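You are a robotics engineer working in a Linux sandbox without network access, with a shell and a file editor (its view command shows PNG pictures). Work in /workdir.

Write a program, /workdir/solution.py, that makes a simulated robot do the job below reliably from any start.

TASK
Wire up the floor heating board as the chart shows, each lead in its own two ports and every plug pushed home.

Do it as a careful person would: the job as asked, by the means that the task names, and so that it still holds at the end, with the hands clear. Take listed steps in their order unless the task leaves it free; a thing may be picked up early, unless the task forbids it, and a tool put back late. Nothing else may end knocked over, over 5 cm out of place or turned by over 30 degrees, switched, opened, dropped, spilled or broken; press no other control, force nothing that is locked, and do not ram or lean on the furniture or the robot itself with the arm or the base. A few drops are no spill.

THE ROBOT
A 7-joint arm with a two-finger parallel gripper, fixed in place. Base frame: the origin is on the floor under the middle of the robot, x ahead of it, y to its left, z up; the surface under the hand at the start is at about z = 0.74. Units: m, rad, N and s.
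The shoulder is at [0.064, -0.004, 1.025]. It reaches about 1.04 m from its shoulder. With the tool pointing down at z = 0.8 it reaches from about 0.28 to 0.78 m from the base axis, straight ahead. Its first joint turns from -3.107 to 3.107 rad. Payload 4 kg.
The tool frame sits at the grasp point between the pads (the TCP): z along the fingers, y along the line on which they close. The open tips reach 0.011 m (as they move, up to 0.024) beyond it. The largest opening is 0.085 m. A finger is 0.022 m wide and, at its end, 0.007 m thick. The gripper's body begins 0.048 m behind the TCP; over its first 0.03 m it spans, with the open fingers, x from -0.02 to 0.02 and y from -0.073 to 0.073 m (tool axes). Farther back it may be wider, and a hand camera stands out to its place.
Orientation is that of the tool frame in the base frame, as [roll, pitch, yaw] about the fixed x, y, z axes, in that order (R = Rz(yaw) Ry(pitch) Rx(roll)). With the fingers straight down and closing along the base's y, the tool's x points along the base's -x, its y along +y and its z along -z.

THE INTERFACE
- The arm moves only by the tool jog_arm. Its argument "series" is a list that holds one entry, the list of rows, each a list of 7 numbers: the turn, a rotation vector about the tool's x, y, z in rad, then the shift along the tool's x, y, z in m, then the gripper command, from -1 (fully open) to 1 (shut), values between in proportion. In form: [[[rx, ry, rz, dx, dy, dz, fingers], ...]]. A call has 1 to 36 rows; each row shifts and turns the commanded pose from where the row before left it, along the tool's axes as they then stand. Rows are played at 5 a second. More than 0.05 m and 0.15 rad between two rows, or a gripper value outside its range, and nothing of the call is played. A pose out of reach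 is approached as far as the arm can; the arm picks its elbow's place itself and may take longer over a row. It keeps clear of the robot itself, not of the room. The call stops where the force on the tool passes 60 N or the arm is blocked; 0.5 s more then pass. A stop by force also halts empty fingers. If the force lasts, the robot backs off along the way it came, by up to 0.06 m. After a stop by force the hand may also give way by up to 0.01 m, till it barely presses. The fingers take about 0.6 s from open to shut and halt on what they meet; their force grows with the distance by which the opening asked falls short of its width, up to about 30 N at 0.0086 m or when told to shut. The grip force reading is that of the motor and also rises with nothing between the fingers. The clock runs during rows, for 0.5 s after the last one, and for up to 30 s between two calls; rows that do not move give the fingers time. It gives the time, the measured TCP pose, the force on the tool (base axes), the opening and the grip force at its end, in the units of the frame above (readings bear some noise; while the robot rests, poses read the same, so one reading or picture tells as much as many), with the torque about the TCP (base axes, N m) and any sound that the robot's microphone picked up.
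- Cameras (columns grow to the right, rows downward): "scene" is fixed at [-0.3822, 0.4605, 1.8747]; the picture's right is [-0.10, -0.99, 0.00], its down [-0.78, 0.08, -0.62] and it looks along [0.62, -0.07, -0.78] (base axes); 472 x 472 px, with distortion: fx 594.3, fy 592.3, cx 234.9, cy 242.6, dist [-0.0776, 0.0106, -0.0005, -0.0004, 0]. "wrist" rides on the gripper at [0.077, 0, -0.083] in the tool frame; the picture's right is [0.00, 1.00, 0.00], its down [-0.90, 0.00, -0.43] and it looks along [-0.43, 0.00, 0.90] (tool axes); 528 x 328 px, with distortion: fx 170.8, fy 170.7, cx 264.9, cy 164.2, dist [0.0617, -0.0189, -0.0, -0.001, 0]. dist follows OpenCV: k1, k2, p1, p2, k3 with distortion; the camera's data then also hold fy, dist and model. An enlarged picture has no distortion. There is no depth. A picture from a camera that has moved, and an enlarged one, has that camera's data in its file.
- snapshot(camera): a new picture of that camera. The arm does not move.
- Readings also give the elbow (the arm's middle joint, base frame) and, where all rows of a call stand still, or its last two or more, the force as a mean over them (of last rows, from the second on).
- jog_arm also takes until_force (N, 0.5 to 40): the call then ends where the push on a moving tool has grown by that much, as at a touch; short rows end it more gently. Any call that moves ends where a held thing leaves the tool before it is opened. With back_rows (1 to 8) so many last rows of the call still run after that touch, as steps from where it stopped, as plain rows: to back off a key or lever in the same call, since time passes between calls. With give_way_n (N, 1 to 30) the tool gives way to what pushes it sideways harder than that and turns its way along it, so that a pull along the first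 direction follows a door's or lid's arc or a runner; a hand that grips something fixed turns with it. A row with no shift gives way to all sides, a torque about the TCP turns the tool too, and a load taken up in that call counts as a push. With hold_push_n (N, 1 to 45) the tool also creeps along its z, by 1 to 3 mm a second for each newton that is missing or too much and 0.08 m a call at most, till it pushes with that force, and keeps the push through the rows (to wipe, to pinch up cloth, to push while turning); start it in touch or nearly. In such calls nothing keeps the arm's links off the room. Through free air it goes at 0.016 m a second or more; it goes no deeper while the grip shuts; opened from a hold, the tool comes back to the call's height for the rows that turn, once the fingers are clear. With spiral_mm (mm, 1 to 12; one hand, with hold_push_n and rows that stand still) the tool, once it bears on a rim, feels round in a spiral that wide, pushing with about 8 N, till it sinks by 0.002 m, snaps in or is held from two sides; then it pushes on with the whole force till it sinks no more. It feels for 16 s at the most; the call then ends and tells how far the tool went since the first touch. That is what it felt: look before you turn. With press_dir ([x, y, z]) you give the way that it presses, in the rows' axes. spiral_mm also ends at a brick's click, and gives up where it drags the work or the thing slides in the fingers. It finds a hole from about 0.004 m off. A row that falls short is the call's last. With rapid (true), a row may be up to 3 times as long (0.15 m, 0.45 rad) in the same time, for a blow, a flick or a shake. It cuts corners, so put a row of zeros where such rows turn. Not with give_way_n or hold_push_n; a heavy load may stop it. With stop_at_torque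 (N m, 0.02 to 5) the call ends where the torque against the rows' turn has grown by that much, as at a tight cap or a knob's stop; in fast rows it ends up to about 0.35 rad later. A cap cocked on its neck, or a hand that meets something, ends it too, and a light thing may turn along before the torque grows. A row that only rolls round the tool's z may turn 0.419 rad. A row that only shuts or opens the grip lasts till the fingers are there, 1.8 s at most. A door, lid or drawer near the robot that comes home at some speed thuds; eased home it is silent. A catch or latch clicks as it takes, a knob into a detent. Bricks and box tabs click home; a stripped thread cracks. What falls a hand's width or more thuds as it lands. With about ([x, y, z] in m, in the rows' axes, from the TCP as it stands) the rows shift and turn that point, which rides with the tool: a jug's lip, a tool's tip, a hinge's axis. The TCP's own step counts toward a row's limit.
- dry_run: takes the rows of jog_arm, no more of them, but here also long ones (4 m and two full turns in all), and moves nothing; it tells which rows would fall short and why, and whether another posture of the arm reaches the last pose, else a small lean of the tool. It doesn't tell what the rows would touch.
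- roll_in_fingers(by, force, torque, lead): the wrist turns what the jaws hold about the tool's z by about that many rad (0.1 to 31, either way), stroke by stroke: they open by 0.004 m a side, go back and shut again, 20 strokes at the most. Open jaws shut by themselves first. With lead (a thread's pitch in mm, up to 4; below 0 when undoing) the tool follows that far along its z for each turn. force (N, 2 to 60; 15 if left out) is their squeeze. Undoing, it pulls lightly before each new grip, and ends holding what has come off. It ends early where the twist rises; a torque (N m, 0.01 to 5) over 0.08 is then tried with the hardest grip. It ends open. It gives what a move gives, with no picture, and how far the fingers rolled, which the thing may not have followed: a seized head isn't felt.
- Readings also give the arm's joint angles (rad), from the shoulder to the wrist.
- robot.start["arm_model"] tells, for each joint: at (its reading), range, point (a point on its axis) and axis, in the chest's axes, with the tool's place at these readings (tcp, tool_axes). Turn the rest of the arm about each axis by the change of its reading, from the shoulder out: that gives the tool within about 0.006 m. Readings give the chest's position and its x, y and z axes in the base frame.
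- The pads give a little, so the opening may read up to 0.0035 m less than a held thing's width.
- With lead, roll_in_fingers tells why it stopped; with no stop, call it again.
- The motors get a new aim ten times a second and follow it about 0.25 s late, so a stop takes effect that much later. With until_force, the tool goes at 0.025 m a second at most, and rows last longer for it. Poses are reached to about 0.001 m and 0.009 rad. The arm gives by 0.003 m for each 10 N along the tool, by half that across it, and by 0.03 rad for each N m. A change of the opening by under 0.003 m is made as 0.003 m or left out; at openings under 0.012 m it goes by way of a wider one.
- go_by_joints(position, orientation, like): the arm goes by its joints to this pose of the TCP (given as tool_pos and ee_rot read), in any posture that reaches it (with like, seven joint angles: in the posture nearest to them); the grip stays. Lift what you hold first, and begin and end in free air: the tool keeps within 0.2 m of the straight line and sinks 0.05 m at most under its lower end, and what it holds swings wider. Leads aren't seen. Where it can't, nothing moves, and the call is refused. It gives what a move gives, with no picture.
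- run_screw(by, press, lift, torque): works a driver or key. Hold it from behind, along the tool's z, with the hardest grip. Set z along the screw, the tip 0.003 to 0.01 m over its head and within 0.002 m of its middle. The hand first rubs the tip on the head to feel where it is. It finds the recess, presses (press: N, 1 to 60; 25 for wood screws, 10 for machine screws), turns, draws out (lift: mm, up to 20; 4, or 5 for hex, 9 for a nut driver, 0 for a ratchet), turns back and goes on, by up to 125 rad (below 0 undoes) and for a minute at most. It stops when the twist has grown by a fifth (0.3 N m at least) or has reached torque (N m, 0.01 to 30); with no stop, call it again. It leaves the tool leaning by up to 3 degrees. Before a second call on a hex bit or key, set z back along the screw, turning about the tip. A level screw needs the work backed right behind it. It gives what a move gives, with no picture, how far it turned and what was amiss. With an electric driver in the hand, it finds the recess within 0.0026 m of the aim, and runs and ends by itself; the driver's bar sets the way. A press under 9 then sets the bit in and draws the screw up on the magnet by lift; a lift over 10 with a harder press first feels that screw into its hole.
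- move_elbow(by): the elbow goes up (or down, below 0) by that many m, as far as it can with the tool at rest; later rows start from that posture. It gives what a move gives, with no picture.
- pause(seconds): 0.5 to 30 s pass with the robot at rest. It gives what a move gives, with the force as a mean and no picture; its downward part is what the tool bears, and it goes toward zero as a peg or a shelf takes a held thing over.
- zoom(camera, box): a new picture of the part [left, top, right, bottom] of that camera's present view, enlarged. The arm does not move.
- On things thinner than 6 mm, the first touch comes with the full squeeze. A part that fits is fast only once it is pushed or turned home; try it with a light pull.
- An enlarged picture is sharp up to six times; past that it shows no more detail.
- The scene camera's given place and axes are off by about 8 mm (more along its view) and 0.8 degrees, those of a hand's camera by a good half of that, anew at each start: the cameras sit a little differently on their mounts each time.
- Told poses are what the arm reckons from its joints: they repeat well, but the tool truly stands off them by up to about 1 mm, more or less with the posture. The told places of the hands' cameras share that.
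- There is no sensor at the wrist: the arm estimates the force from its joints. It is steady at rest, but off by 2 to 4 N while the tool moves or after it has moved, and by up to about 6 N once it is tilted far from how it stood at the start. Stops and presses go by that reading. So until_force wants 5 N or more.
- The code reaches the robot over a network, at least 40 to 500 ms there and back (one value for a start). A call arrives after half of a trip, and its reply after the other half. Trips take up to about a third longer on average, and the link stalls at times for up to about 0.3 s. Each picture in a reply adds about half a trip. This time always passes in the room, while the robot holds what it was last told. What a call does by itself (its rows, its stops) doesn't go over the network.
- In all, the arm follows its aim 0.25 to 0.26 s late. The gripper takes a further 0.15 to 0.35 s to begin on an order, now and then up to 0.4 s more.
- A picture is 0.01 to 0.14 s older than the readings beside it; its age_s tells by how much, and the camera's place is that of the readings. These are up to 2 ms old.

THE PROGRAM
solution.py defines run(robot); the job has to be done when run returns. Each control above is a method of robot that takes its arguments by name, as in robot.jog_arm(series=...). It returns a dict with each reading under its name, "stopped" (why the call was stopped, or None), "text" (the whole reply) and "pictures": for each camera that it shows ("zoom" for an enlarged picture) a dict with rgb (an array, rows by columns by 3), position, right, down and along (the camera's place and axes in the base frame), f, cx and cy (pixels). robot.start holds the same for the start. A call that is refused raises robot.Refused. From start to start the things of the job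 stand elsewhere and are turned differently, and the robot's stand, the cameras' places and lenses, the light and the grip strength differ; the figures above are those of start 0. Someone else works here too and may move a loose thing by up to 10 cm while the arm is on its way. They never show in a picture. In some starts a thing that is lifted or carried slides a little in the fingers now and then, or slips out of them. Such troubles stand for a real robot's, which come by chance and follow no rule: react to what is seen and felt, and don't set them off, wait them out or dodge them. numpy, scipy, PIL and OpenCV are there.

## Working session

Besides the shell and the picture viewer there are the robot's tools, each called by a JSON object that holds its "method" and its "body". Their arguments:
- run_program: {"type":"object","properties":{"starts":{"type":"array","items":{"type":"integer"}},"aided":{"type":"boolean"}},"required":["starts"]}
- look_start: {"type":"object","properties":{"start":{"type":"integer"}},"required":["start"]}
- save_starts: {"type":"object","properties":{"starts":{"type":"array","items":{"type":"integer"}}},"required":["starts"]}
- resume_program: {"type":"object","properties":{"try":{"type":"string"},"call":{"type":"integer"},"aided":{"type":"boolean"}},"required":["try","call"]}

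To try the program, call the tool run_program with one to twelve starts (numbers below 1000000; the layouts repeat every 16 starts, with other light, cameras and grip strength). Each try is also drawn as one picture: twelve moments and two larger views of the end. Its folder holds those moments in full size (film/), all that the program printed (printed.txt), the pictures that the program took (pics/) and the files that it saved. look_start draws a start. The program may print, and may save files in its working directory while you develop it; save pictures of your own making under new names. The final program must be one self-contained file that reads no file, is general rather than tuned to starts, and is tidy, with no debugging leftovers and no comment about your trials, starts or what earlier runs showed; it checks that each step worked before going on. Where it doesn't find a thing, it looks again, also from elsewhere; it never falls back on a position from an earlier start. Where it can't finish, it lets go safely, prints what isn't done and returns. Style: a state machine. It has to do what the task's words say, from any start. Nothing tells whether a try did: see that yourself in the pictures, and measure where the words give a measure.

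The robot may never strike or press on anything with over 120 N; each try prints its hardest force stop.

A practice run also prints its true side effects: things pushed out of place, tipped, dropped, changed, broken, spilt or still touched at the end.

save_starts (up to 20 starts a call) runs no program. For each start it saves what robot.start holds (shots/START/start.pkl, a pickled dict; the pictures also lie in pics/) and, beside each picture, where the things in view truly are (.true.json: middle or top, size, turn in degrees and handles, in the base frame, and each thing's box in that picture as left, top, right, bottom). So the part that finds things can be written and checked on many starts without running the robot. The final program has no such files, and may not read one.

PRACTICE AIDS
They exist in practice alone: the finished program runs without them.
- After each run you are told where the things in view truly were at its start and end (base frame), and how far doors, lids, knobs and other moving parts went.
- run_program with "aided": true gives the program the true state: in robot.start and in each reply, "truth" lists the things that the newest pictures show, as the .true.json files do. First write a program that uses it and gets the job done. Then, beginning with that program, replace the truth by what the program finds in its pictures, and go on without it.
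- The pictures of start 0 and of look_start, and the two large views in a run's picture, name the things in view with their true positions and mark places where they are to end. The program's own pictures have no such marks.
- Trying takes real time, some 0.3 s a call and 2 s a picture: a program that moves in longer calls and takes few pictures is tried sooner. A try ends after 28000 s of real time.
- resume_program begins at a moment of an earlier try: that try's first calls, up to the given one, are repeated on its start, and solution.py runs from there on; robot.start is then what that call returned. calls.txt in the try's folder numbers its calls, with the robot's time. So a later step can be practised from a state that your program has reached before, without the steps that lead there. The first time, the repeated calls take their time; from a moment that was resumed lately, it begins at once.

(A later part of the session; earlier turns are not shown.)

```bash
cd /workdir && ls && cat mk.sh && wc -l p*.py dev.py solution.py
```

```text
ba0.py
ba8.pkl
c1.py
cal.py
calls.py
col.py
core.py
dev.py
lay.py
lays.py
lg.py
lib0.py
mk.sh
mont.py
mv.py
p1.py
p2.py
p3.py
p4.py
p5.py
p6.py
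pics
runs
shots
sm.py
solution.py
start0
t1.py
t2.py
t3.py
t4.py
t5.py
t6.py
t7.py
t8.py
v
zs.py
#!/bin/bash
cd /workdir; cat p1.py p2.py p3.py p4.py p5.py p6.py > core.py; cat core.py dev.py > solution.py; python -c "import solution"
   266 p1.py
   176 p2.py
   100 p3.py
   179 p4.py
   241 p5.py
   485 p6.py
    33 dev.py
  1480 solution.py
  2960 total
```

```bash
cd /workdir && cat p1.py p2.py p3.py
```

```text
"""Wires the floor heating board as its chart shows.

The program is a state machine (class Job).  It finds the board, measures its ports (which also
calibrates the hand camera), reads the chart and the port labels, and then takes one plug after
another to its port, checking every step by sight and by touch.
"""
import itertools
from collections import Counter
from dataclasses import dataclass
from enum import Enum, auto
from functools import cache, cached_property

import cv2
import numpy as np
from scipy.optimize import least_squares, linear_sum_assignment
from scipy.spatial import KDTree
from scipy.spatial.transform import Rotation

UP = np.array([0.0, 0.0, 1.0])

# The board.  Its frame has the origin in the middle port, x into the board, y to the left, z up.
PORT_Y = np.array([0.300, 0.235, 0.170, 0.092, 0.046, 0.0, -0.046, -0.092, -0.187, -0.297])
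BOX_PORTS = (3, 4, 5, 6, 7)
DEVICE_PORTS = (0, 1, 2, 8, 9)
PORT_HEIGHT = 0.046
PORT_RADIUS = 0.0034
LABEL_HEIGHT = 0.0225
CAP_X, CAP_Z = 0.047, 0.050
BOARD_FRONT, BOARD_HALF_LENGTH, BOARD_TOP = -0.012, 0.37, 0.060
TABLE_Z = 0.74

# A plug.  Its frame has the origin in the middle of the body and x along the pin.
BODY_LENGTH, BODY_WIDTH, BODY_ROUNDING = 0.028, 0.016, 0.003
BOOT_LENGTH, BOOT_RADII = 0.010, (0.0047, 0.0030)
PIN_LENGTH = 0.010
CORD_RADIUS, CORD_LENGTH = 0.002, 0.36
COLOURS = ("red", "blue", "yellow", "green", "black")

# The hand and the arm.
MAX_GAP = 0.085
FINGER_REACH = 0.024
FINGER_WIDTH, FINGER_THICKNESS = 0.022, 0.007
CAMERA_IN_TOOL = np.array([0.077, 0.0, -0.083])

# How the work is done.  Heights are those over the ports, levels those over the table.
LOOKOUT_Z = 1.12
TRAVEL_HEIGHT, CARRY_HEIGHT = 0.100, 0.026
LOW_LEVEL, OVER_CORD_LEVEL, OVER_PLUG_LEVEL, HOVER_LEVEL = 0.0015, 0.005, 0.018, 0.058
GRASP_GAP, CORD_GAP, GRIP_BEHIND = 0.026, 0.016, 0.004
GRASP_LEANS = (0.2, 0.28, 0.36, 0.44, 0.52)
GRASP_ROLLS = (0.0, 0.08, -0.08, 0.16, -0.16, 0.24, -0.24)
MAP_LEVELS = (0.008, 0.026, 0.044)
ASIDE_LIFT = 0.024
WIDEST_TURN = 1.75
AIM_BACK = 0.030
HARDEST_PUSH = 46.0
SETBACKS_PER_PLUG, MOVES_PER_LEAD = 16, 4

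# How far a plug may be off its expected pose: shifts along, and turns about, its own axes.
LYING = np.array([0.005, 0.005, 0.0003, 0.02, 0.01, 0.2])
PROPPED = np.array([0.004, 0.004, 0.004, 0.1, 0.15, 0.2])
IN_HAND = np.array([0.003, 0.002, 0.002, 0.01, 0.1, 0.01])
IN_PORT = np.array([0.005, 0.001, 0.0003, 0.02, 0.01, 0.02])


# ---------------------------------------------------------------- geometry

@dataclass
class Pose:
    """A rigid frame: origin p and axes R (as columns)."""
    p: np.ndarray
    R: np.ndarray

    def __call__(self, points):
        return np.asarray(points, float) @ self.R.T + self.p

    def __matmul__(self, other):
        return Pose(self(other.p), self.R @ other.R)

    def local(self, points):
        return (np.asarray(points, float) - self.p) @ self.R

    def inverse(self):
        return Pose(-self.p @ self.R, self.R.T)

    def shifted(self, by):
        return Pose(self.p + by, self.R)

    @property
    def heading(self):
        return np.arctan2(self.R[1, 0], self.R[0, 0])

    @property
    def pitch(self):
        return -np.arcsin(self.R[2, 0])


def rotation(yaw=0.0, pitch=0.0, roll=0.0):
    return Rotation.from_euler("xyz", [roll, pitch, yaw]).as_matrix()


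def hand_axes(heading, lean=0.0, roll=0.0):
    """Fingers down and the camera looking along heading; lean points the fingers ahead."""
    return rotation(heading, 0.0, roll) @ rotation(0.0, np.pi - lean)


def wrap(angle):
    return (angle + np.pi) % (2 * np.pi) - np.pi


def angle_between(A, B):
    return Rotation.from_matrix(A.T @ B).magnitude()


def disc(diameter):
    size = int(diameter) // 2 * 2 + 1
    return cv2.getStructuringElement(cv2.MORPH_ELLIPSE, (size, size))


def solid(mask, diameter):
    """The parts of a mask that are at least this many cells thick."""
    return cv2.morphologyEx(mask.astype(np.uint8), cv2.MORPH_OPEN, disc(diameter)) > 0


def grown(mask, diameter):
    return cv2.dilate(mask.astype(np.uint8), disc(diameter)) > 0


def blobs(mask, least=1):
    """The connected parts of a mask, each as an array of (column, row)."""
    count, labels, stats, _ = cv2.connectedComponentsWithStats(mask.astype(np.uint8))
    found = []
    for i in range(1, count):
        x, y, w, h, area = stats[i]
        if area >= least:
            rows, columns = np.nonzero(labels[y:y + h, x:x + w] == i)
            found.append(np.column_stack([columns + x, rows + y]).astype(np.float32))
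    return found


class Grid:
    """A raster on a plane: columns run along across, rows along down."""

    def __init__(self, centre, across, down, size, cell):
        self.across, self.down, self.cell = across, down, cell
        self.columns, self.rows = (int(round(s / cell)) + 1 for s in size)
        self.corner = centre - cell * (across * (self.columns - 1) + down * (self.rows - 1)) / 2

    def point(self, cells):
        cells = np.asarray(cells, float)
        return self.corner + self.cell * (cells[..., :1] * self.across + cells[..., 1:] * self.down)

    def cells(self, points):
        offset = (np.asarray(points) - self.corner) / self.cell
        return np.stack([offset @ self.across, offset @ self.down], -1)

    def points(self):
        return self.point(np.stack(np.meshgrid(np.arange(self.columns), np.arange(self.rows)), -1))


# ---------------------------------------------------------------- cameras

class View:
    """An undistorted picture with its camera; mount is the camera's offset from its told pose."""

    def __init__(self, picture, mount=None, tool=None):
        self.f, self.centre = picture["f"], np.array([picture["cx"], picture["cy"]])
        self.rgb = np.asarray(picture["rgb"], np.float32)
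        if "dist" in picture:
            told = np.array([[self.f, 0, self.centre[0]], [0, picture["fy"], self.centre[1]], [0, 0, 1]])
            ideal = told.copy()
            ideal[1, 1] = self.f
            self.rgb = cv2.undistort(self.rgb, told, np.asarray(picture["dist"], float), None, ideal)
        axes = np.column_stack([picture["right"], picture["down"], picture["along"]])
        self.told = Pose(np.asarray(picture["position"], float), Rotation.from_matrix(axes).as_matrix())
        self.tool = tool
        self.set_mount(mount)

    def set_mount(self, mount):
        self.camera = self.told if mount is None else self.told @ mount

    def project(self, points):
        local = self.camera.local(points)
        return local[..., :2] / np.maximum(local[..., 2:], 1e-3) * self.f + self.centre

    def hit(self, pixels, origin, normal):
        """Where the rays of these pixels meet a plane."""
        flat = (np.asarray(pixels, float) - self.centre) / self.f
        rays = np.concatenate([flat, np.ones_like(flat[..., :1])], -1) @ self.camera.R.T
        return self.camera.p + rays * ((origin - self.camera.p) @ normal / (rays @ normal))[..., None]

    def scale(self, points):
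        """Pixels per metre at these points."""
        return self.f / self.camera.local(points)[..., 2]

    def holds(self, pixels, margin=0):
        rows, columns = self.rgb.shape[:2]
        u, v = pixels[..., 0], pixels[..., 1]
        return (u >= margin) & (v >= margin) & (u <= columns - 1 - margin) & (v <= rows - 1 - margin)

    def rectify(self, grid):
        return sample(self.rgb, self.project(grid.points()))

    @cached_property
    def table_colour(self):
        """The prevailing colour among the light pixels of a pale, warm hue."""
        pixels = self.rgb[::3, ::3].reshape(-1, 3)
        r, g, b = np.log(pixels + 6.0).T
        pale = (np.abs(r - g - 0.06) < 0.14) & (np.abs(g - b - 0.2) < 0.25) & (g > np.log(60))
        return bright_colour(pixels[pale] if pale.sum() > 200 else pixels)

    @cached_property
    def masks(self):
        return {colour: mask.astype(np.float32) for colour, mask in colour_masks(self.rgb, self.table_colour).items()}


def sample(image, pixels):
    pixels = np.clip(pixels, -1e4, 1e4).astype(np.float32)
    return cv2.remap(image, pixels[..., 0], pixels[..., 1], cv2.INTER_LINEAR)


def colour_masks(rgb, reference):
    """A mask for each lead colour; reference is the colour of the table or of white paper."""
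    r, g, b = np.moveaxis(np.log((rgb + 6.0) / (reference + 6.0)), -1, 0)
    brightest = np.maximum(np.maximum(r, g), b)
    masks = {
        "red": (r - g > 0.45) & (r - b > 0.35) & (b - g > -0.3),
        "blue": (b - r > 0.55) & (b - g > 0.22),
        "yellow": (g - b > np.maximum(0.48, 1.8 * (r - g))) & (r - g < 0.55) & (r - g > -0.1),
        "green": (g - r > 0.38) & (g - b > 0.1),
    }
    masks = {name: mask & (brightest > -1.7) for name, mask in masks.items()}
    masks["black"] = (r - np.clip(b - r, 0, 0.25) < -0.82) & ~np.any(list(masks.values()), axis=0)
    return masks


def bright_colour(rgb):
    """The prevailing colour of the lighter part of a picture."""
    pixels = rgb.reshape(-1, 3)
    light = pixels.sum(1)
    return np.median(pixels[light >= np.percentile(light, 55)], axis=0)


# ---------------------------------------------------------------- the board

def find_board(view):
    """A rough pose of the board, from the row of three round blue actuator caps, or None."""
    level = UP * (TABLE_Z + PORT_HEIGHT + CAP_Z)
    r, g, b = np.moveaxis(np.log((view.rgb + 6.0) / (bright_colour(view.rgb) + 6.0)), -1, 0)
    caps = []
    for pixels in blobs((b - r > 0.58) & (b - g > 0.15) & (b > -1.2), least=8):
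        points = view.hit(pixels, level, UP)
        spread = 4 * np.sqrt(np.linalg.eigvalsh(np.cov(points[:, :2].T)).clip(0))
        if spread[0] > 0.011 and spread[1] < 0.036 and view.scale(points[0]) > 0:
            caps.append(points.mean(0))
    pitch = PORT_Y[0] - PORT_Y[1]
    best, least = None, 0.014
    for first, middle, last in itertools.permutations(caps, 3):
        span = np.linalg.norm(first - last)
        left = (first - last) / span
        ahead = np.cross(left, UP)
        misfit = abs(span - 2 * pitch) + np.linalg.norm(first + last - 2 * middle)
        if misfit < least and ahead @ middle > 0:
            origin = (first + middle + last) / 3 - CAP_X * ahead - PORT_Y[1] * left - CAP_Z * UP
            best, least = Pose(origin, np.column_stack([ahead, left, UP])), misfit
    return best


def face_grid(board, y, z, size, cell):
    """A raster on the plane of the ports, upright as seen from the front."""
    return Grid(board([0.0, y, z]), -board.R[:, 1], -UP, size, cell)


def port_likeness(view, grid, ring):
    """How much each cell looks like a port: a dark dot or, on a dark face, a light ring."""
    half = int(0.0065 / grid.cell)
    radius = np.hypot(*np.mgrid[-half:half + 1, -half:half + 1]) * grid.cell
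    if ring:
        template = np.exp(-0.5 * ((radius - 0.0037) / 0.0004) ** 2)
    else:
        template = np.clip((radius - PORT_RADIUS) / grid.cell + 0.5, 0, 1)
    blur = 0.7 / (view.scale(grid.point([grid.columns / 2, grid.rows / 2])) * grid.cell)
    template = cv2.GaussianBlur(template.astype(np.float32), (0, 0), max(blur, 0.5))
    likeness = cv2.matchTemplate(view.rectify(grid).mean(2), template, cv2.TM_CCOEFF_NORMED)
    return np.pad(likeness, half, constant_values=-1)


def spot_port(view, board, index, within):
    """The point on the plane of the ports at which this picture shows a port, or None."""
    grid = face_grid(board, PORT_Y[index], 0.0, (2 * within + 0.014,) * 2, 0.00025)
    if view.scale(board([0, PORT_Y[index], 0])) <= 0:
        return None
    for ring, needed in ((False, 0.85), (True, 0.7)):
        likeness = port_likeness(view, grid, ring)
        _, best, _, (column, row) = cv2.minMaxLoc(likeness)
        near = likeness[row - 1:row + 2, column - 1:column + 2]
        if best > needed and near.min() > 0:
            bend = [2 * best - near[1, 0] - near[1, 2], 2 * best - near[0, 1] - near[2, 1]]
            slope = [near[1, 2] - near[1, 0], near[2, 1] - near[0, 1]]
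            point = grid.point([column, row] + np.divide(slope, 2 * np.maximum(bend, 1e-6)))
            if view.holds(view.project(point), 0.006 * view.scale(point)):
                return point
    return None


def match_port_row(view, rough):
    """Finds the row of ports near a rough board pose; gives the board's pose, or None."""
    grid = face_grid(rough, 0.0, 0.0, (0.84, 0.16), 0.0006)
    likeness = port_likeness(view, grid, ring=False)
    rows, columns = np.nonzero((likeness > 0.72) & (likeness == cv2.dilate(likeness, disc(15))))
    pixels = view.project(grid.point(np.column_stack([columns, rows])))
    dots = rough.local(view.hit(pixels[view.holds(pixels, 4)], rough.p, UP))[:, :2] @ [1, 1j]
    best, most = None, 6
    for a, b in itertools.permutations(dots, 2):
        for i, j in itertools.combinations(range(len(PORT_Y)), 2):
            turn = (a - b) / (1j * (PORT_Y[i] - PORT_Y[j]))
            if j - i < 4 or abs(abs(turn) - 1) > 0.07 or abs(np.angle(turn)) > 0.3:
                continue
            expected = a + 1j * turn * (PORT_Y - PORT_Y[i])
            votes = np.clip(1 - (np.abs(expected[:, None] - dots).min(1) / 0.005) ** 2, 0, 1).sum()
            if votes > most:
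                origin = a - 1j * turn * PORT_Y[i]
                best, most = Pose(np.array([origin.real, origin.imag, 0]), rotation(np.angle(turn))), votes
    return None if best is None else rough @ best


def adjust(board, sightings):
    """Fits the board's pose and the hand camera's mount to sightings (view, port index, pixel).

    Gives the board, the mount and the typical misfit in metres."""
    def unpack(x):
        return (Pose(board.p + x[:3], rotation(board.heading + x[3])),
                Pose(x[4:7], Rotation.from_rotvec(x[7:10]).as_matrix()))

    def misfits(x):
        fitted, mount = unpack(x)
        errors = []
        for view, index, pixel in sightings:
            view.set_mount(mount)
            port = fitted([0, PORT_Y[index], 0])
            errors.append((view.project(port) - pixel) / view.scale(port) / 0.0003)
        height = (fitted.p[2] - TABLE_Z - PORT_HEIGHT) / 0.0004
        return np.concatenate(errors + [x[4:7] / 0.01, x[7:10] / 0.02, [height]])

    fit = least_squares(misfits, np.zeros(10), loss="soft_l1", f_scale=2.0, x_scale=0.001)
    return *unpack(fit.x), 0.0003 * np.median(np.abs(misfits(fit.x)[:-7]))


# ---------------------------------------------------------------- the robot

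class Hand:
    """Moves the tool by poses in the base frame and takes pictures with its camera."""

    def __init__(self, robot):
        self.robot, self.reply, self.gap = robot, robot.start, MAX_GAP
        self.aim = self.pose
        self.lens = robot.start["pictures"]["wrist"]
        self.mount = None
        self.camera_in_tool = self.pose.inverse() @ View(self.lens).told
        model = robot.start["arm_model"]
        shoulder, elbow, wrist = (np.array(model["point"][i]) for i in (1, 3, 5))
        self.shoulder = np.array(robot.start["chest position"]) + shoulder
        self.arm_length = np.linalg.norm(elbow - shoulder) + np.linalg.norm(wrist - elbow)
        self.hand_length = np.linalg.norm(np.array(model["tcp"]) - wrist)

    @property
    def pose(self):
        axes = Rotation.from_euler("xyz", self.reply["ee_rot"]).as_matrix()
        return Pose(np.array(self.reply["tool_pos"], float), axes)

    @property
    def force(self):
        return np.array(self.reply.get("mean force", self.reply["force"]), float)

    def reaches(self, pose):
        wrist = pose([0, 0, -self.hand_length])
        return np.linalg.norm(wrist - self.shoulder) < 0.955 * self.arm_length

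    def stand(self, tool_point, target, heading, lean=0.0, more_lean=0.5):
        """The least tilted pose within reach that brings a point of the tool to a target."""
        tilts = itertools.product(np.arange(0, more_lean + 0.01, 0.04), np.arange(-0.36, 0.37, 0.04))
        for extra, roll in sorted(tilts, key=lambda tilt: tilt[0] ** 2 + 4 * tilt[1] ** 2):
            axes = hand_axes(heading, lean + extra, roll)
            pose = Pose(target - axes @ tool_point, axes)
            if self.reaches(pose):
                return pose
        return None

    def move(self, *poses, gap=None, step=0.04, rest=1, guard=None, loaded=False):
        """Goes through the poses in straight lines; tells whether it got to the end.

        guard is the growth of force at which it stops; loaded says that the arm may be pressing."""
        self.gap = self.gap if gap is None else gap
        grip = 1 - 2 * self.gap / MAX_GAP
        rows = []
        for goal in poses:
            shift = goal.p - self.aim.p
            turn = Rotation.from_matrix(self.aim.R.T @ goal.R).as_rotvec()
            count = int(max(np.linalg.norm(shift) / step, np.linalg.norm(turn) / 0.13)) + 1
            for i in range(count):
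                axes = self.aim.R @ Rotation.from_rotvec(turn * i / count).as_matrix()
                rows.append([*turn / count, *shift @ axes / count, grip])
            self.aim = goal
        rows = np.array(rows + [[0, 0, 0, 0, 0, 0, grip]] * rest, float).tolist()
        options = {} if guard is None else {"until_force": guard}
        for first in range(0, len(rows), 36):
            self.reply = self.robot.jog_arm(series=[rows[first:first + 36]], **options)
            if self.reply["stopped"]:
                self.aim = self.pose
                return False
        off, turned = np.linalg.norm(self.pose.p - self.aim.p), angle_between(self.pose.R, self.aim.R)
        if not loaded and (off > 0.004 or turned > 0.015):
            self.aim = self.pose
        return loaded or (off < 0.015 and turned < 0.05)

    def true_up(self):
        """At rest in free air: the next move also takes out what the arm stands off its aim."""
        self.aim = Pose(self.pose.p, self.aim.R)

    def free_the_wrist(self, goal):
        """Takes the posture in which the last joint is mid-range while the camera looks outward."""
        joints = list(self.reply["joint angles"])
        like = joints[:4] + [-2.8, -abs(joints[5]), 0.0]
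        orientation = Rotation.from_matrix(goal.R).as_euler("xyz")
        self.reply = self.robot.go_by_joints(position=goal.p.tolist(), orientation=orientation.tolist(), like=like)
        self.aim = self.pose

    def look(self, target, zoom):
        """An enlarged picture around a point of the base frame."""
        camera = self.pose @ self.camera_in_tool
        local = (camera if self.mount is None else camera @ self.mount).local(target)
        size = np.array(self.lens["rgb"].shape[1::-1], float)
        centre = local[:2] / local[2] * self.lens["f"] + [self.lens["cx"], self.lens["cy"]]
        corner = np.clip(centre - size / zoom / 2, 0, size - size / zoom)
        box = [int(round(v)) for v in (*corner, *(corner + size / zoom))]
        reply = self.robot.zoom(camera="wrist", box=box)
        return View(reply["pictures"]["zoom"], self.mount, self.pose)


def sight(distance, angle):
    """The point of the tool frame at this distance from the camera and this angle ahead of z."""
    return CAMERA_IN_TOOL + distance * np.array([-np.sin(angle), 0.0, np.cos(angle)])


# ---------------------------------------------------------------- reading

def lettering(grey, widest_gap):
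    """The writing in the middle of a patch, cut to its outline, light on dark; or None."""
    ink = np.abs(grey - np.median(grey))
    rows, columns = ink.shape
    middle = ink[:, columns * 3 // 8:columns * 5 // 8]
    ink = np.clip(ink / max(np.percentile(middle, 98), 1.0), 0, 1)
    mask = np.zeros(ink.shape, np.uint8)
    for part in blobs(ink > 0.5, least=6):
        x, _, width, height = cv2.boundingRect(part)
        if x > 0 and x + width < columns and rows / 4 < height < rows:
            mask[tuple(part.astype(int).T[::-1])] = 1
    words = blobs(cv2.dilate(mask, np.ones((3, widest_gap), np.uint8)))
    if not words:
        return None
    left, top, width, height = cv2.boundingRect(max(words, key=len))
    x, y, width, height = cv2.boundingRect(mask[top:top + height, left:left + width])
    return ink[top + y:top + y + height, left + x:left + x + width]


def read_label(view, board, index):
    """The writing above a port."""
    width = 0.024 if index in BOX_PORTS else 0.064
    grid = face_grid(board, PORT_Y[index], LABEL_HEIGHT, (width, 0.014), 0.00025)
    return lettering(view.rectify(grid).mean(2), 13)


def writing_likeness(a, b):
    """Near 1 where two cut-out writings say the same, whatever their size and weight."""
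    aspects = [w.shape[1] / w.shape[0] for w in (a, b)]
    size = (int(24 * np.mean(aspects)), 24)
    a, b = (cv2.GaussianBlur(np.pad(cv2.resize(w, size, interpolation=cv2.INTER_AREA), 2), (0, 0), 1.2)
            for w in (a, b))
    return np.corrcoef(a.ravel(), b.ravel())[0, 1] - 0.3 * abs(np.log(aspects[0] / aspects[1]))


def pair_writings(these, those):
    """For each of these, the index of the same writing among those; None if in doubt."""
    if any(w is None for w in these + those):
        return None
    likeness = np.array([[writing_likeness(a, b) for b in those] for a in these])
    rows, columns = linear_sum_assignment(likeness, maximize=True)
    totals = sorted(likeness[rows, order].sum() for order in itertools.permutations(columns))
    sure = likeness[rows, columns].min() > 0.55 and totals[-1] - totals[-2] > 0.2
    return columns if sure else None


def chart_bars(view, board):
    """The two ends (device side first) of each coloured bar of the chart, in pixels."""
    masks = colour_masks(view.rgb, bright_colour(view.rgb))
    bars = {}
    for colour in COLOURS[:4]:
        for pixels in sorted(blobs(masks[colour], least=60), key=len, reverse=True):
            centre = pixels.mean(0)
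            axis = np.linalg.svd(pixels - centre, full_matrices=False)[2]
            along, across = ((pixels - centre) @ axis.T).T
            ends = np.array([pixels[along < along.min() + 0.11 * np.ptp(along)].mean(0),
                             pixels[along > along.max() - 0.11 * np.ptp(along)].mean(0)])
            places = board.local(view.hit(ends, board.p + 0.08 * UP, UP))
            if 5 < np.ptp(along) / (np.ptp(across) + 1) < 14 and places[:, 0].min() > 0.1:
                bars[colour] = ends[np.argsort(-places[:, 1])]
                break
    return bars


def read_chart(view, board):
    """The rows of the chart as {colour: (device name, socket letter)}, or None."""
    bars = chart_bars(view, board)
    if len(bars) < 4:
        return None
    across = sum(right - left for left, right in bars.values())
    order = sorted(bars, key=lambda colour: bars[colour].mean(0) @ [-across[1], across[0]])
    length, pitch = 200, 50
    sheet = np.stack(np.meshgrid(np.arange(-190.0, 270), np.arange(5.0 * pitch) - 25), -1)
    for black_row in range(5):
        colours = order[:black_row] + ["black"] + order[black_row:]
        drawn = np.array([[x, pitch * colours.index(c)] for c in order for x in (0, length)], float)
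        seen = np.concatenate([bars[c] for c in order]).astype(float)
        to_picture, _ = cv2.findHomography(drawn, seen)
        if to_picture is None or np.abs(cv2.perspectiveTransform(drawn[None], to_picture)[0] - seen).max() > 3:
            continue
        pixels = cv2.perspectiveTransform(sheet, to_picture)
        lines = sample(view.rgb, pixels).mean(2).reshape(5, pitch, -1)
        black_bar = lines[black_row, 24:27, 190:190 + length]
        if view.holds(pixels).all() and np.percentile(black_bar, 90) < 0.55 * np.median(lines):
            return {colour: (lettering(line[2:37, :175], 17), lettering(line[:39, 410:], 3))
                    for colour, line in zip(colours, lines)}
    return None


def wiring_plan(chart, labels):
    """The two ports of each colour, or None if the chart's words can't be told apart."""
    devices, sockets = (pair_writings([chart[colour][side] for colour in COLOURS], [labels[i] for i in ports])
                        for side, ports in enumerate((DEVICE_PORTS, BOX_PORTS)))
    if devices is None or sockets is None:
        return None
    return {colour: sorted((DEVICE_PORTS[d], BOX_PORTS[s])) for colour, d, s in zip(COLOURS, devices, sockets)}
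```

```bash
cd /workdir && cat p4.py p5.py
```

```text
# ---------------------------------------------------------------- plugs

def plug_solids():
    """Points whose hulls are the body, the boot and the first stretch of the cord."""
    quarter = np.linspace(0, np.pi / 2, 4)
    octant = np.array([[np.cos(a) * np.cos(b), np.sin(a) * np.cos(b), np.sin(b)] for a in quarter for b in quarter])
    corner = np.array([BODY_LENGTH, BODY_WIDTH, BODY_WIDTH]) / 2 - BODY_ROUNDING + BODY_ROUNDING * octant
    body = np.vstack([corner * signs for signs in itertools.product((1, -1), repeat=3)])
    angles = np.linspace(0, 2 * np.pi, 20, endpoint=False)

    def ring(behind, radius):
        return np.column_stack([np.full(20, -BODY_LENGTH / 2 - behind), radius * np.cos(angles), radius * np.sin(angles)])

    return (body, np.vstack([ring(0, BOOT_RADII[0]), ring(BOOT_LENGTH, BOOT_RADII[1])]),
            np.vstack([ring(0, CORD_RADIUS), ring(BOOT_LENGTH + 0.008, CORD_RADIUS)]))


PLUG_SOLIDS = plug_solids()
EDGE_INSET = 0.4    # pixels by which blur and shading draw a plug's edge inward
COLOUR_CONTRAST = {"red": (1, -1, 0), "blue": (-1, 0, 1), "yellow": (0, 1, -1), "green": (-1, 1, 0),
                   "black": (-1 / 3, -1 / 3, -1 / 3)}


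def paint_hulls(shape, outlines):
    """A mask of the convex hulls of several sets of (column, row)."""
    mask = np.zeros(shape, np.uint8)
    for points in outlines:
        hull = cv2.convexHull(np.round(np.clip(points, -1e4, 1e4) * 16).astype(np.int32))
        cv2.fillConvexPoly(mask, hull, 1, shift=4)
    return mask


def box_corners(low, high):
    return np.array(list(itertools.product(*zip(low, high))))


def plug_outline(view, plug, spacing):
    """Points of the plug (its own frame) on its outline in the picture, and the outward normals."""
    solids = [view.project(plug(solid)).astype(np.float32) for solid in PLUG_SOLIDS]
    orders = [cv2.convexHull(pixels, returnPoints=False)[:, 0] for pixels in solids]
    hulls = [pixels[order] for pixels, order in zip(solids, orders)]
    points, normals = [], []
    for k in (0, 1):
        loop = np.append(orders[k], orders[k][0])
        sides = np.diff(solids[k][loop], axis=0)
        run = np.append(0, np.cumsum(np.linalg.norm(sides, axis=1)))
        for s in np.arange(0, run[-1], spacing):
            i = np.searchsorted(run, s, side="right") - 1
            share = (s - run[i]) / (run[i + 1] - run[i])
            pixel = tuple(float(v) for v in solids[k][loop[i]] + share * sides[i])
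            if all(cv2.pointPolygonTest(hulls[j], pixel, True) < -2 for j in range(3) if j != k):
                points.append((1 - share) * PLUG_SOLIDS[k][loop[i]] + share * PLUG_SOLIDS[k][loop[i + 1]])
                normals.append(np.array([sides[i][1], -sides[i][0]]) / (run[i + 1] - run[i]))
    return np.array(points), np.array(normals)


def plug_edges(view, colour, plug, span, between_pads):
    """Looks for the edge of a colour within span of a plug's outline.

    Gives the outline's points that have one, their normals, the edge pixels, and the share found."""
    scale = view.scale(plug.p)
    points, normals = plug_outline(view, plug, max(0.0006 * scale, 1.0))
    if between_pads:
        visible = np.abs(points[:, 1]) < BODY_WIDTH / 2 - 0.0008
        points, normals = points[visible], normals[visible]
    pixels = view.project(plug(points))
    steps = np.arange(-np.ceil(span * scale) - 4, np.ceil(span * scale) + 4.1, 0.5)
    probes = pixels[:, None] + steps[:, None] * normals[:, None]
    values = sample(view.rgb, probes) / view.table_colour @ np.array(COLOUR_CONTRAST[colour])
    inside = sample(view.masks[colour], probes) > 0.5
    fall = (values[:, 6:-10] - values[:, 10:-6]) * (inside[:, :-16] & ~inside[:, 16:] & view.holds(probes[:, 8:-8], 3))
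    found = fall.max(1) > 0.025
    peak = np.clip(fall - 0.75 * fall.max(1, keepdims=True), 0, None)[found]
    peak *= np.abs(np.arange(fall.shape[1]) - peak.argmax(1)[:, None]) <= 3
    edges = pixels[found] + normals[found] * (peak @ steps[8:-8] / peak.sum(1) + EDGE_INSET)[:, None]
    return points[found], normals[found], edges, found.mean()


def fit_plug(views, colour, guess, freedom, between_pads=False):
    """Fits a plug's outline to pictures.

    freedom gives how far it may shift along and turn about its own axes.  Gives the pose and the
    share of the outline that lies on an edge of that colour, in the worst picture."""
    def posed(x):
        return guess @ Pose(x[:3], Rotation.from_rotvec(x[3:]).as_matrix())

    def errors(x):
        return [((view.project(posed(x)(points)) - edges) * normals).sum(1) / view.scale(guess.p)
                for view, (points, normals, edges, _) in zip(views, traced)]

    def misfits(x):
        scaled = np.concatenate(errors(x)) / (span / 3)
        return np.concatenate([scaled / (1 + scaled ** 2) ** 0.35, x / freedom])

    if not all(view.scale(guess.p) > 0 and view.holds(view.project(guess.p)) for view in views):
        return guess, 0.0
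    x = np.zeros(6)
    for span in (0.004, 0.003, 0.002, 0.001, 0.001):
        traced = [plug_edges(view, colour, posed(x), span, between_pads) for view in views]
        if min(len(points) for points, *_ in traced) < 12:
            return guess, 0.0
        x = least_squares(misfits, x, x_scale=freedom, max_nfev=15).x
    return posed(x), min(share * np.mean(np.abs(error) < max(0.0005, 1 / view.scale(guess.p)))
                         for view, (*_, share), error in zip(views, traced, errors(x)))


class TableMap:
    """What one picture shows on a level over the table, seen from above, a cell to the millimetre.

    frame gives the map's middle, its level and its upward direction (x); seated are the plugs in ports."""

    def __init__(self, view, board, frame, size, seated):
        self.view = view
        self.grid = Grid(frame.p, -frame.R[:, 1], -frame.R[:, 0], size, 0.001)
        points = self.grid.points()
        pixels = view.project(points)
        fingers = [view.project(view.tool(box_corners((-0.014, -wide, back), (0.014, wide, front))))
                   for wide, back, front in ((0.035, -0.02, FINGER_REACH + 0.002), (0.075, -0.05, -0.012))]
        plugged = [view.project(plug(solid)) for plug in seated for solid in PLUG_SOLIDS[:2]]
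        covered = cv2.dilate(paint_hulls(view.rgb.shape[:2], fingers + plugged), disc(5))
        x, y, _ = np.moveaxis(board.local(points), -1, 0)
        on_board = (x > BOARD_FRONT) & (np.abs(y) < BOARD_HALF_LENGTH + 0.3 * np.maximum(x, 0))
        self.seen = view.holds(pixels) & ~on_board & (sample(covered, pixels) == 0)
        self.masks = {colour: (sample(mask, pixels) > 0.5) & self.seen for colour, mask in view.masks.items()}
        self.things = np.any(list(self.masks.values()), axis=0)

    def shadow(self, plug, shape=None, shift=0):
        """The cells that a plug with this pose hides."""
        outlines = [self.grid.cells(self.view.hit(self.view.project(plug(solid)), self.grid.corner, UP)) + shift
                    for solid in PLUG_SOLIDS]
        return paint_hulls(shape or self.seen.shape, outlines)

    def crossings(self):
        """For pairs of colours (upper, lower), over how many cells the one is seen to interrupt the other."""
        masks = {colour: cv2.medianBlur(mask.astype(np.uint8), 3) for colour, mask in self.masks.items()}
        wide = {colour: grown(mask, 5) for colour, mask in masks.items()}
        found = Counter()
        for lower in COLOURS:
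            for a, b in itertools.combinations(blobs(masks[lower], least=80), 2):
                distances, nearest = KDTree(b).query(a)
                columns, rows = np.linspace(a[distances.argmin()], b[nearest[distances.argmin()]], 20).round().astype(int).T
                for upper in COLOURS:
                    if upper != lower and distances.min() < 70 and wide[upper][rows, columns].mean() > 0.6:
                        found[upper, lower] += distances.min()
        return found

    def plugs(self, colour):
        """The loose plugs of a colour as (score, pose), the clearest first."""
        half, slack = 42, 10
        own = self.masks[colour].astype(np.float32)
        evidence = own - (self.seen & ~self.things)
        thickness = cv2.GaussianBlur(own, (0, 0), 4.5)
        peaks = (thickness > 0.45) & (thickness == cv2.dilate(thickness, disc(15))) & (cv2.blur(own, (61, 61)) < 0.45)
        own, evidence = (np.pad(image, half + slack) for image in (own, evidence))
        found = []
        for cell in (part.mean(0).round().astype(int) for part in blobs(peaks)):
            window = np.s_[cell[1]:cell[1] + 2 * (half + slack) + 1, cell[0]:cell[0] + 2 * (half + slack) + 1]
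            tried = []
            for heading in np.arange(0, 2 * np.pi, np.pi / 18):
                plug = Pose(self.grid.point(cell), rotation(heading))
                inner = self.shadow(plug, (2 * half + 1,) * 2, half - cell)
                rim = (cv2.dilate(inner, disc(9)) - cv2.dilate(inner, disc(3))).astype(np.float32)
                scores = (cv2.matchTemplate(evidence[window], inner.astype(np.float32), cv2.TM_CCORR) / inner.sum()
                          - cv2.matchTemplate(own[window], rim, cv2.TM_CCORR) / rim.sum())
                _, score, _, at = cv2.minMaxLoc(scores)
                tried.append((score, Pose(self.grid.point(cell + at - slack), plug.R)))
            found.append(max(tried, key=lambda entry: entry[0]))
        return distinct([entry for entry in found if entry[0] > 0.35])


def distinct(plugs):
    """Of several (score, pose) at one place, keeps the clearest."""
    kept = []
    for score, plug in sorted(plugs, key=lambda entry: -entry[0]):
        if all(np.linalg.norm(plug.p - other.p) > 0.016 for _, other in kept):
            kept.append((score, plug))
    return kept


# ---------------------------------------------------------------- planning

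def seat(board, port, back=0.0):
    """The pose of a plug that is home in a port, or stands back from there."""
    return Pose(board([-BODY_LENGTH / 2 - back, PORT_Y[port], 0.0]), board.R)


def at_height(pose, z):
    return Pose(np.array([*pose.p[:2], z]), pose.R)


def hand_points():
    """Points that fill the outline of the fingers, their links and the camera (tool frame)."""
    pad = GRASP_GAP / 2
    layers = ((FINGER_REACH, 0.0, 0.011, pad + 0.007), (-0.008, 0.0, 0.0135, pad + 0.014),
              (-0.016, 0.0, 0.0195, pad + 0.014), (-0.027, 0.0, 0.0195, pad + 0.032),
              (-0.070, 0.0, 0.0195, 0.068), (-0.065, 0.075, 0.025, 0.045))
    return np.array([[middle + x, y, z] for z, middle, deep, wide in layers
                     for x in np.linspace(-deep, deep, 5) for y in np.linspace(-wide, wide, 13)])


HAND_POINTS = hand_points()


def clear_of_board(tool, board, ports):
    """Whether the hand can come down to this pose beside the board and the plugs in these ports."""
    x, y, z = board.local(tool(HAND_POINTS)).T
    front = np.where(z < 0.018 - PORT_HEIGHT, BOARD_FRONT, -0.003)
    hits = (x > front) & (np.abs(y) < BOARD_HALF_LENGTH) & (z < BOARD_TOP + 0.004)
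    for port in ports:
        hits |= (x > -0.042) & (np.abs(y - PORT_Y[port]) < 0.011) & (z < 0.011)
    return not hits.any()


def lowest_tip(tool):
    """The height of the lowest corner of the finger tips."""
    wide = GRASP_GAP / 2 + FINGER_THICKNESS
    return tool(box_corners((-FINGER_WIDTH / 2, -wide, FINGER_REACH), (FINGER_WIDTH / 2, wide, FINGER_REACH)))[:, 2].min()


def with_tips_at(tool, z):
    return tool.shifted((z - lowest_tip(tool)) * UP)


def holding(plug, lean, roll=0.0):
    """The tool pose that holds a plug deep between the pads, leaning against its axis."""
    axes = rotation(plug.heading, plug.pitch, roll) @ hand_axes(0.0, lean)
    tool = Pose(plug([-GRIP_BEHIND, 0.0, 0.0]) - axes @ [0.0, 0.0, FINGER_REACH], axes)
    return with_tips_at(tool, plug.p[2] - BODY_WIDTH / 2 + LOW_LEVEL)


def loop_outline(ports):
    """Where the cord between two ports will stand, in the board's x and y."""
    middle, half = PORT_Y[ports].mean(), np.ptp(PORT_Y[ports]) / 2
    depth = np.sqrt(2 * (CORD_LENGTH / np.pi) ** 2 - half ** 2)
    angles = np.linspace(0, np.pi, 25)
    bow = np.column_stack([-BODY_LENGTH - BOOT_LENGTH - depth * np.sin(angles), middle + half * np.cos(angles)])
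    return np.vstack([[0, middle + half], bow, [0, middle - half]]).astype(np.float32)


def hindrance(ports, places):
    """How much a lead in these ports is in the way of plugs at these places (the board's x and y)."""
    outline = loop_outline(ports)
    inside = np.array([cv2.pointPolygonTest(outline, (float(x), float(y)), True) for x, y in places])
    from_port = np.abs(places[:, 1:] - PORT_Y[ports]).min(1)
    by_port = np.clip((places[:, 0] + 0.11) / 0.04, 0, 1) * np.exp(-(from_port / 0.045) ** 2)
    return 0.8 * (inside > 0) + 3 * np.exp(-(inside / 0.03) ** 2) + 4 * by_port


@dataclass(eq=False)
class LoosePlug:
    """A plug on the table; place is its x and y in the board's frame."""
    colour: str
    pose: Pose
    place: np.ndarray


class Layout:
    """The loose plugs, and what follows from their places for the order of the work.

    A plugged lead stands in a loop over the table and hinders the taking of plugs under it, and a
    lead that is lifted drags along those that lie on it.  So upper leads go first, and a plug that
    would end up under a loop is moved to a free spot beforehand."""

    SPOTS = np.array(list(itertools.product(np.arange(-0.21, -0.075, 0.01), np.arange(-0.42, 0.5, 0.01))))

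    def __init__(self, board, wiring, home, plugs, maps):
        self.board, self.wiring, self.home, self.plugs = board, wiring, home, plugs
        self.finished = [colour for colour in COLOURS if home >= set(wiring[colour])]
        self.loops = {colour: hindrance(wiring[colour], self.SPOTS) for colour in COLOURS}
        self.under = {(colour, plug): hindrance(wiring[colour], plug.place[None])[0]
                      for colour in COLOURS for plug in plugs}
        crossings = sum((table.crossings() for table in maps), Counter())
        self.lying_on = {(a, b) for a, b in crossings if crossings[a, b] > crossings[b, a] and a not in self.finished}
        columns, rows = maps[0].grid.cells(board(np.pad(self.SPOTS, ((0, 0), (0, 1))))).round().astype(int).T
        self.cords = {colour: grown(solid(np.any([table.masks[colour] for table in maps], 0), 3), 35)[rows, columns]
                      for colour in COLOURS}
        self.drawbacks = {plug: self.spot_drawbacks(plug) for plug in plugs}

    def plugs_of(self, colour):
        return sorted((plug for plug in self.plugs if plug.colour == colour), key=lambda plug: -plug.place[1])

    def spot_drawbacks(self, plug):
        """For each spot, what speaks against laying this plug there as things now lie."""
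        total = sum(1.5 * self.cords[colour] for colour in COLOURS if colour != plug.colour)
        total = total + sum(self.loops[colour] for colour in self.finished)
        for other in self.plugs:
            if other is not plug:
                total += 6 * np.exp(-(np.linalg.norm((self.SPOTS - other.place) / [0.055, 0.042], axis=1)) ** 4)
        far_ends = [other.place for other in self.plugs_of(plug.colour) if other is not plug]
        far_ends += [np.array([-0.07, PORT_Y[port]]) for port in self.wiring[plug.colour] if port in self.home]
        for end in far_ends:
            apart = (self.SPOTS[:, 1] - end[1]) * np.sign(plug.place[1] - end[1])
            total += 3 * (apart < 0.05) + 3 * (np.linalg.norm(self.SPOTS - end, axis=1) > 0.24)
        return total

    def best_spot(self, plug, start, earlier=()):
        """The cost and place of the best spot for a plug that is at start and has to wait for earlier leads."""
        costs = self.drawbacks[plug] + sum(self.loops[colour] for colour in earlier)
        costs = costs + 10 * np.linalg.norm(self.SPOTS - start, axis=1)
        return costs.min(), self.SPOTS[costs.argmin()]

    def waiting(self, plug, earlier, movable):
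        """What it costs that a plug waits for the earlier leads, and the spot to move it to, or None."""
        staying = sum(self.under[colour, plug] for colour in earlier)
        moving, spot = self.best_spot(plug, plug.place, earlier)
        moving += 1.0 + 0.5 * any(lower == plug.colour for _, lower in self.lying_on)
        return (moving, spot) if moving < staying and plug.colour in movable else (staying, None)

    def next_step(self, setbacks, movable):
        """The plug to take next, with its port, or else with the spot that it is to be moved to."""
        def cost(order):
            total = 20 * (setbacks[order[0]] // 4) + 12 * self.home.isdisjoint(self.wiring[order[0]])
            total += 5 * sum((later, sooner) in self.lying_on for sooner, later in itertools.combinations(order, 2))
            return total + sum(waiting(plug, frozenset(order[:order.index(plug.colour)]))[0] for plug in self.plugs)

        waiting = cache(lambda plug, earlier: self.waiting(plug, earlier, movable))
        order = min(itertools.permutations(sorted({plug.colour for plug in self.plugs})), key=cost)
        dbg('order', order, round(cost(order), 1), self.lying_on)
        for plug in self.plugs:
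            spot = waiting(plug, frozenset(order[:order.index(plug.colour)]))[1]
            if spot is not None and self.under[order[0], plug] > 0.5:
                return plug, None, spot
        return *self.first_end(order[0], setbacks[order[0]] % 4 > 1), None

    def first_end(self, colour, other_way):
        """The plug and port to begin with, so that the lead's other plug is neither dragged nor covered."""
        def strain(span):
            return 3 * max(0.06 - span, 0) + max(span - 0.22, 0)

        plugs, ports = self.plugs_of(colour), [port for port in self.wiring[colour] if port not in self.home]
        if len(plugs) < 2:
            return plugs[0], min(ports, key=lambda port: abs(PORT_Y[port] - plugs[0].place[1]))
        left_first = strain(PORT_Y[ports[0]] - plugs[1].place[1]) <= strain(plugs[0].place[1] - PORT_Y[ports[1]])
        end = int(left_first == other_way)
        return plugs[end], ports[end]


class Surroundings:
    """What lies around the place of a grasp: raised cords, other plugs, and cords flat on the table."""

    def __init__(self, maps, plug, colour, raised_colours):
        floor = maps[0]
        self.grid = floor.grid
        columns, rows = np.meshgrid(np.arange(floor.grid.columns), np.arange(floor.grid.rows))
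        self.x, self.y = 0.001 * (rows.mean() - rows), 0.001 * (columns.mean() - columns)
        shadow = floor.shadow(plug) > 0
        lying_on_it = {c for c in COLOURS if c != colour and (solid(floor.masks[c], 3) & shadow).sum() > 12}
        self.raised = np.zeros_like(shadow)
        for level in maps:
            x, y, _ = np.moveaxis(plug.local(level.grid.points()), -1, 0)
            own = grown(level.shadow(plug), 7) | ((x < 0) & (np.abs(y) < 0.008 - 0.6 * x))
            for c in set(raised_colours) | (lying_on_it if level is floor else set()):
                self.raised |= solid(level.masks[c] & ~(own & (c == colour)), 3)
        others = floor.things & ~grown(shadow, 5)
        self.bulky = grown(solid(others, 9), 9)
        self.flat = solid(others, 3) & ~self.raised
        self.unseen = ~floor.seen
        self.fingers = ((np.abs(self.x + GRIP_BEHIND) < FINGER_WIDTH / 2 + 0.002)
                        & (np.abs(self.y) < GRASP_GAP / 2 + FINGER_THICKNESS + 0.003))

    def tip_level(self):
        """How far down the finger tips can go."""
        beside = self.fingers & (np.abs(self.y) > 0.006)
        return OVER_CORD_LEVEL if (self.flat & beside).sum() > 8 else LOW_LEVEL

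    def entries(self, tolerance):
        """Shifts from the grasp to places where the fingers can come down and the plug go up, best first.

        tolerance is the number of cells of other things that may be in the way."""
        def count(things, shape):
            row, column = self.grid.rows // 2, self.grid.columns // 2
            kernel = shape[row - 30:row + 31, column - 30:column + 31]
            return cv2.filter2D(things.astype(np.float32), -1, kernel.astype(np.float32))

        nose = (self.x > 0) & (self.x < BODY_LENGTH / 2 + PIN_LENGTH + 0.002) & (np.abs(self.y) < 0.009)
        hits = count(self.raised, self.fingers | nose) + count(self.bulky, self.fingers)
        in_line = np.abs(self.y) < 0.0005
        free = (hits < tolerance) & (count(self.unseen, self.fingers) < 0.3 * self.fingers.sum())
        free &= (np.abs(self.x) < 0.075) & (np.abs(self.y) < 0.065)
        if (self.bulky & self.fingers).sum() > tolerance:
            free &= in_line
        cost = np.where(self.x < 0, -self.x, 1.5 * self.x) + np.where(in_line, 0.0, 0.025 + 1.5 * np.abs(self.y))
        cost += 0.001 * hits.round()
        cells = np.argwhere(free)[np.argsort(cost[free])][:3000:3, ::-1]
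        return self.grid.point(cells) - self.grid.point([self.grid.columns // 2, self.grid.rows // 2])


def cord_places(table, colour, plug):
    """Poses along a plug's cord, a centimetre apart, with x toward the plug."""
    place = Pose(plug([-BODY_LENGTH / 2 - 0.004, 0.0, 0.0]), rotation(plug.heading))
    own, turns = table.masks[colour].astype(np.float32), np.linspace(-0.7, 0.7, 29)
    for _ in range(20):
        rays = np.array([[place(rotation(turn) @ [-s, 0, 0]) for s in np.linspace(0.006, 0.024, 10)] for turn in turns])
        scores = sample(own, table.grid.cells(rays)).mean(1)
        if scores.max() < 0.2:
            return
        axes = place.R @ rotation(turns[scores > 0.85 * scores.max()].mean())
        place = Pose(place.p - 0.01 * axes[:, 0], axes)
        yield place


def cord_is_alone(maps, colour, place):
    """Whether the fingers would meet nothing but the one cord at this place."""
    patch = maps[0].grid.cells(Grid(place.p, place.R[:, 0], place.R[:, 1], (0.028, 0.036), 0.001).points())

    def count(mask):
        return sample(mask.astype(np.float32), patch).sum()

    others = sum(count(solid(table.masks[c], 3)) for table in maps for c in COLOURS if c != colour)
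    return others < 10 and 60 < count(maps[0].masks[colour]) < 200 and count(~maps[0].seen) < 100


@dataclass
class Grasp:
    """The tool's pose, its lean against the thing's axis, and the shift to where the hand comes down."""
    tool: Pose
    lean: float
    entry: np.ndarray
```

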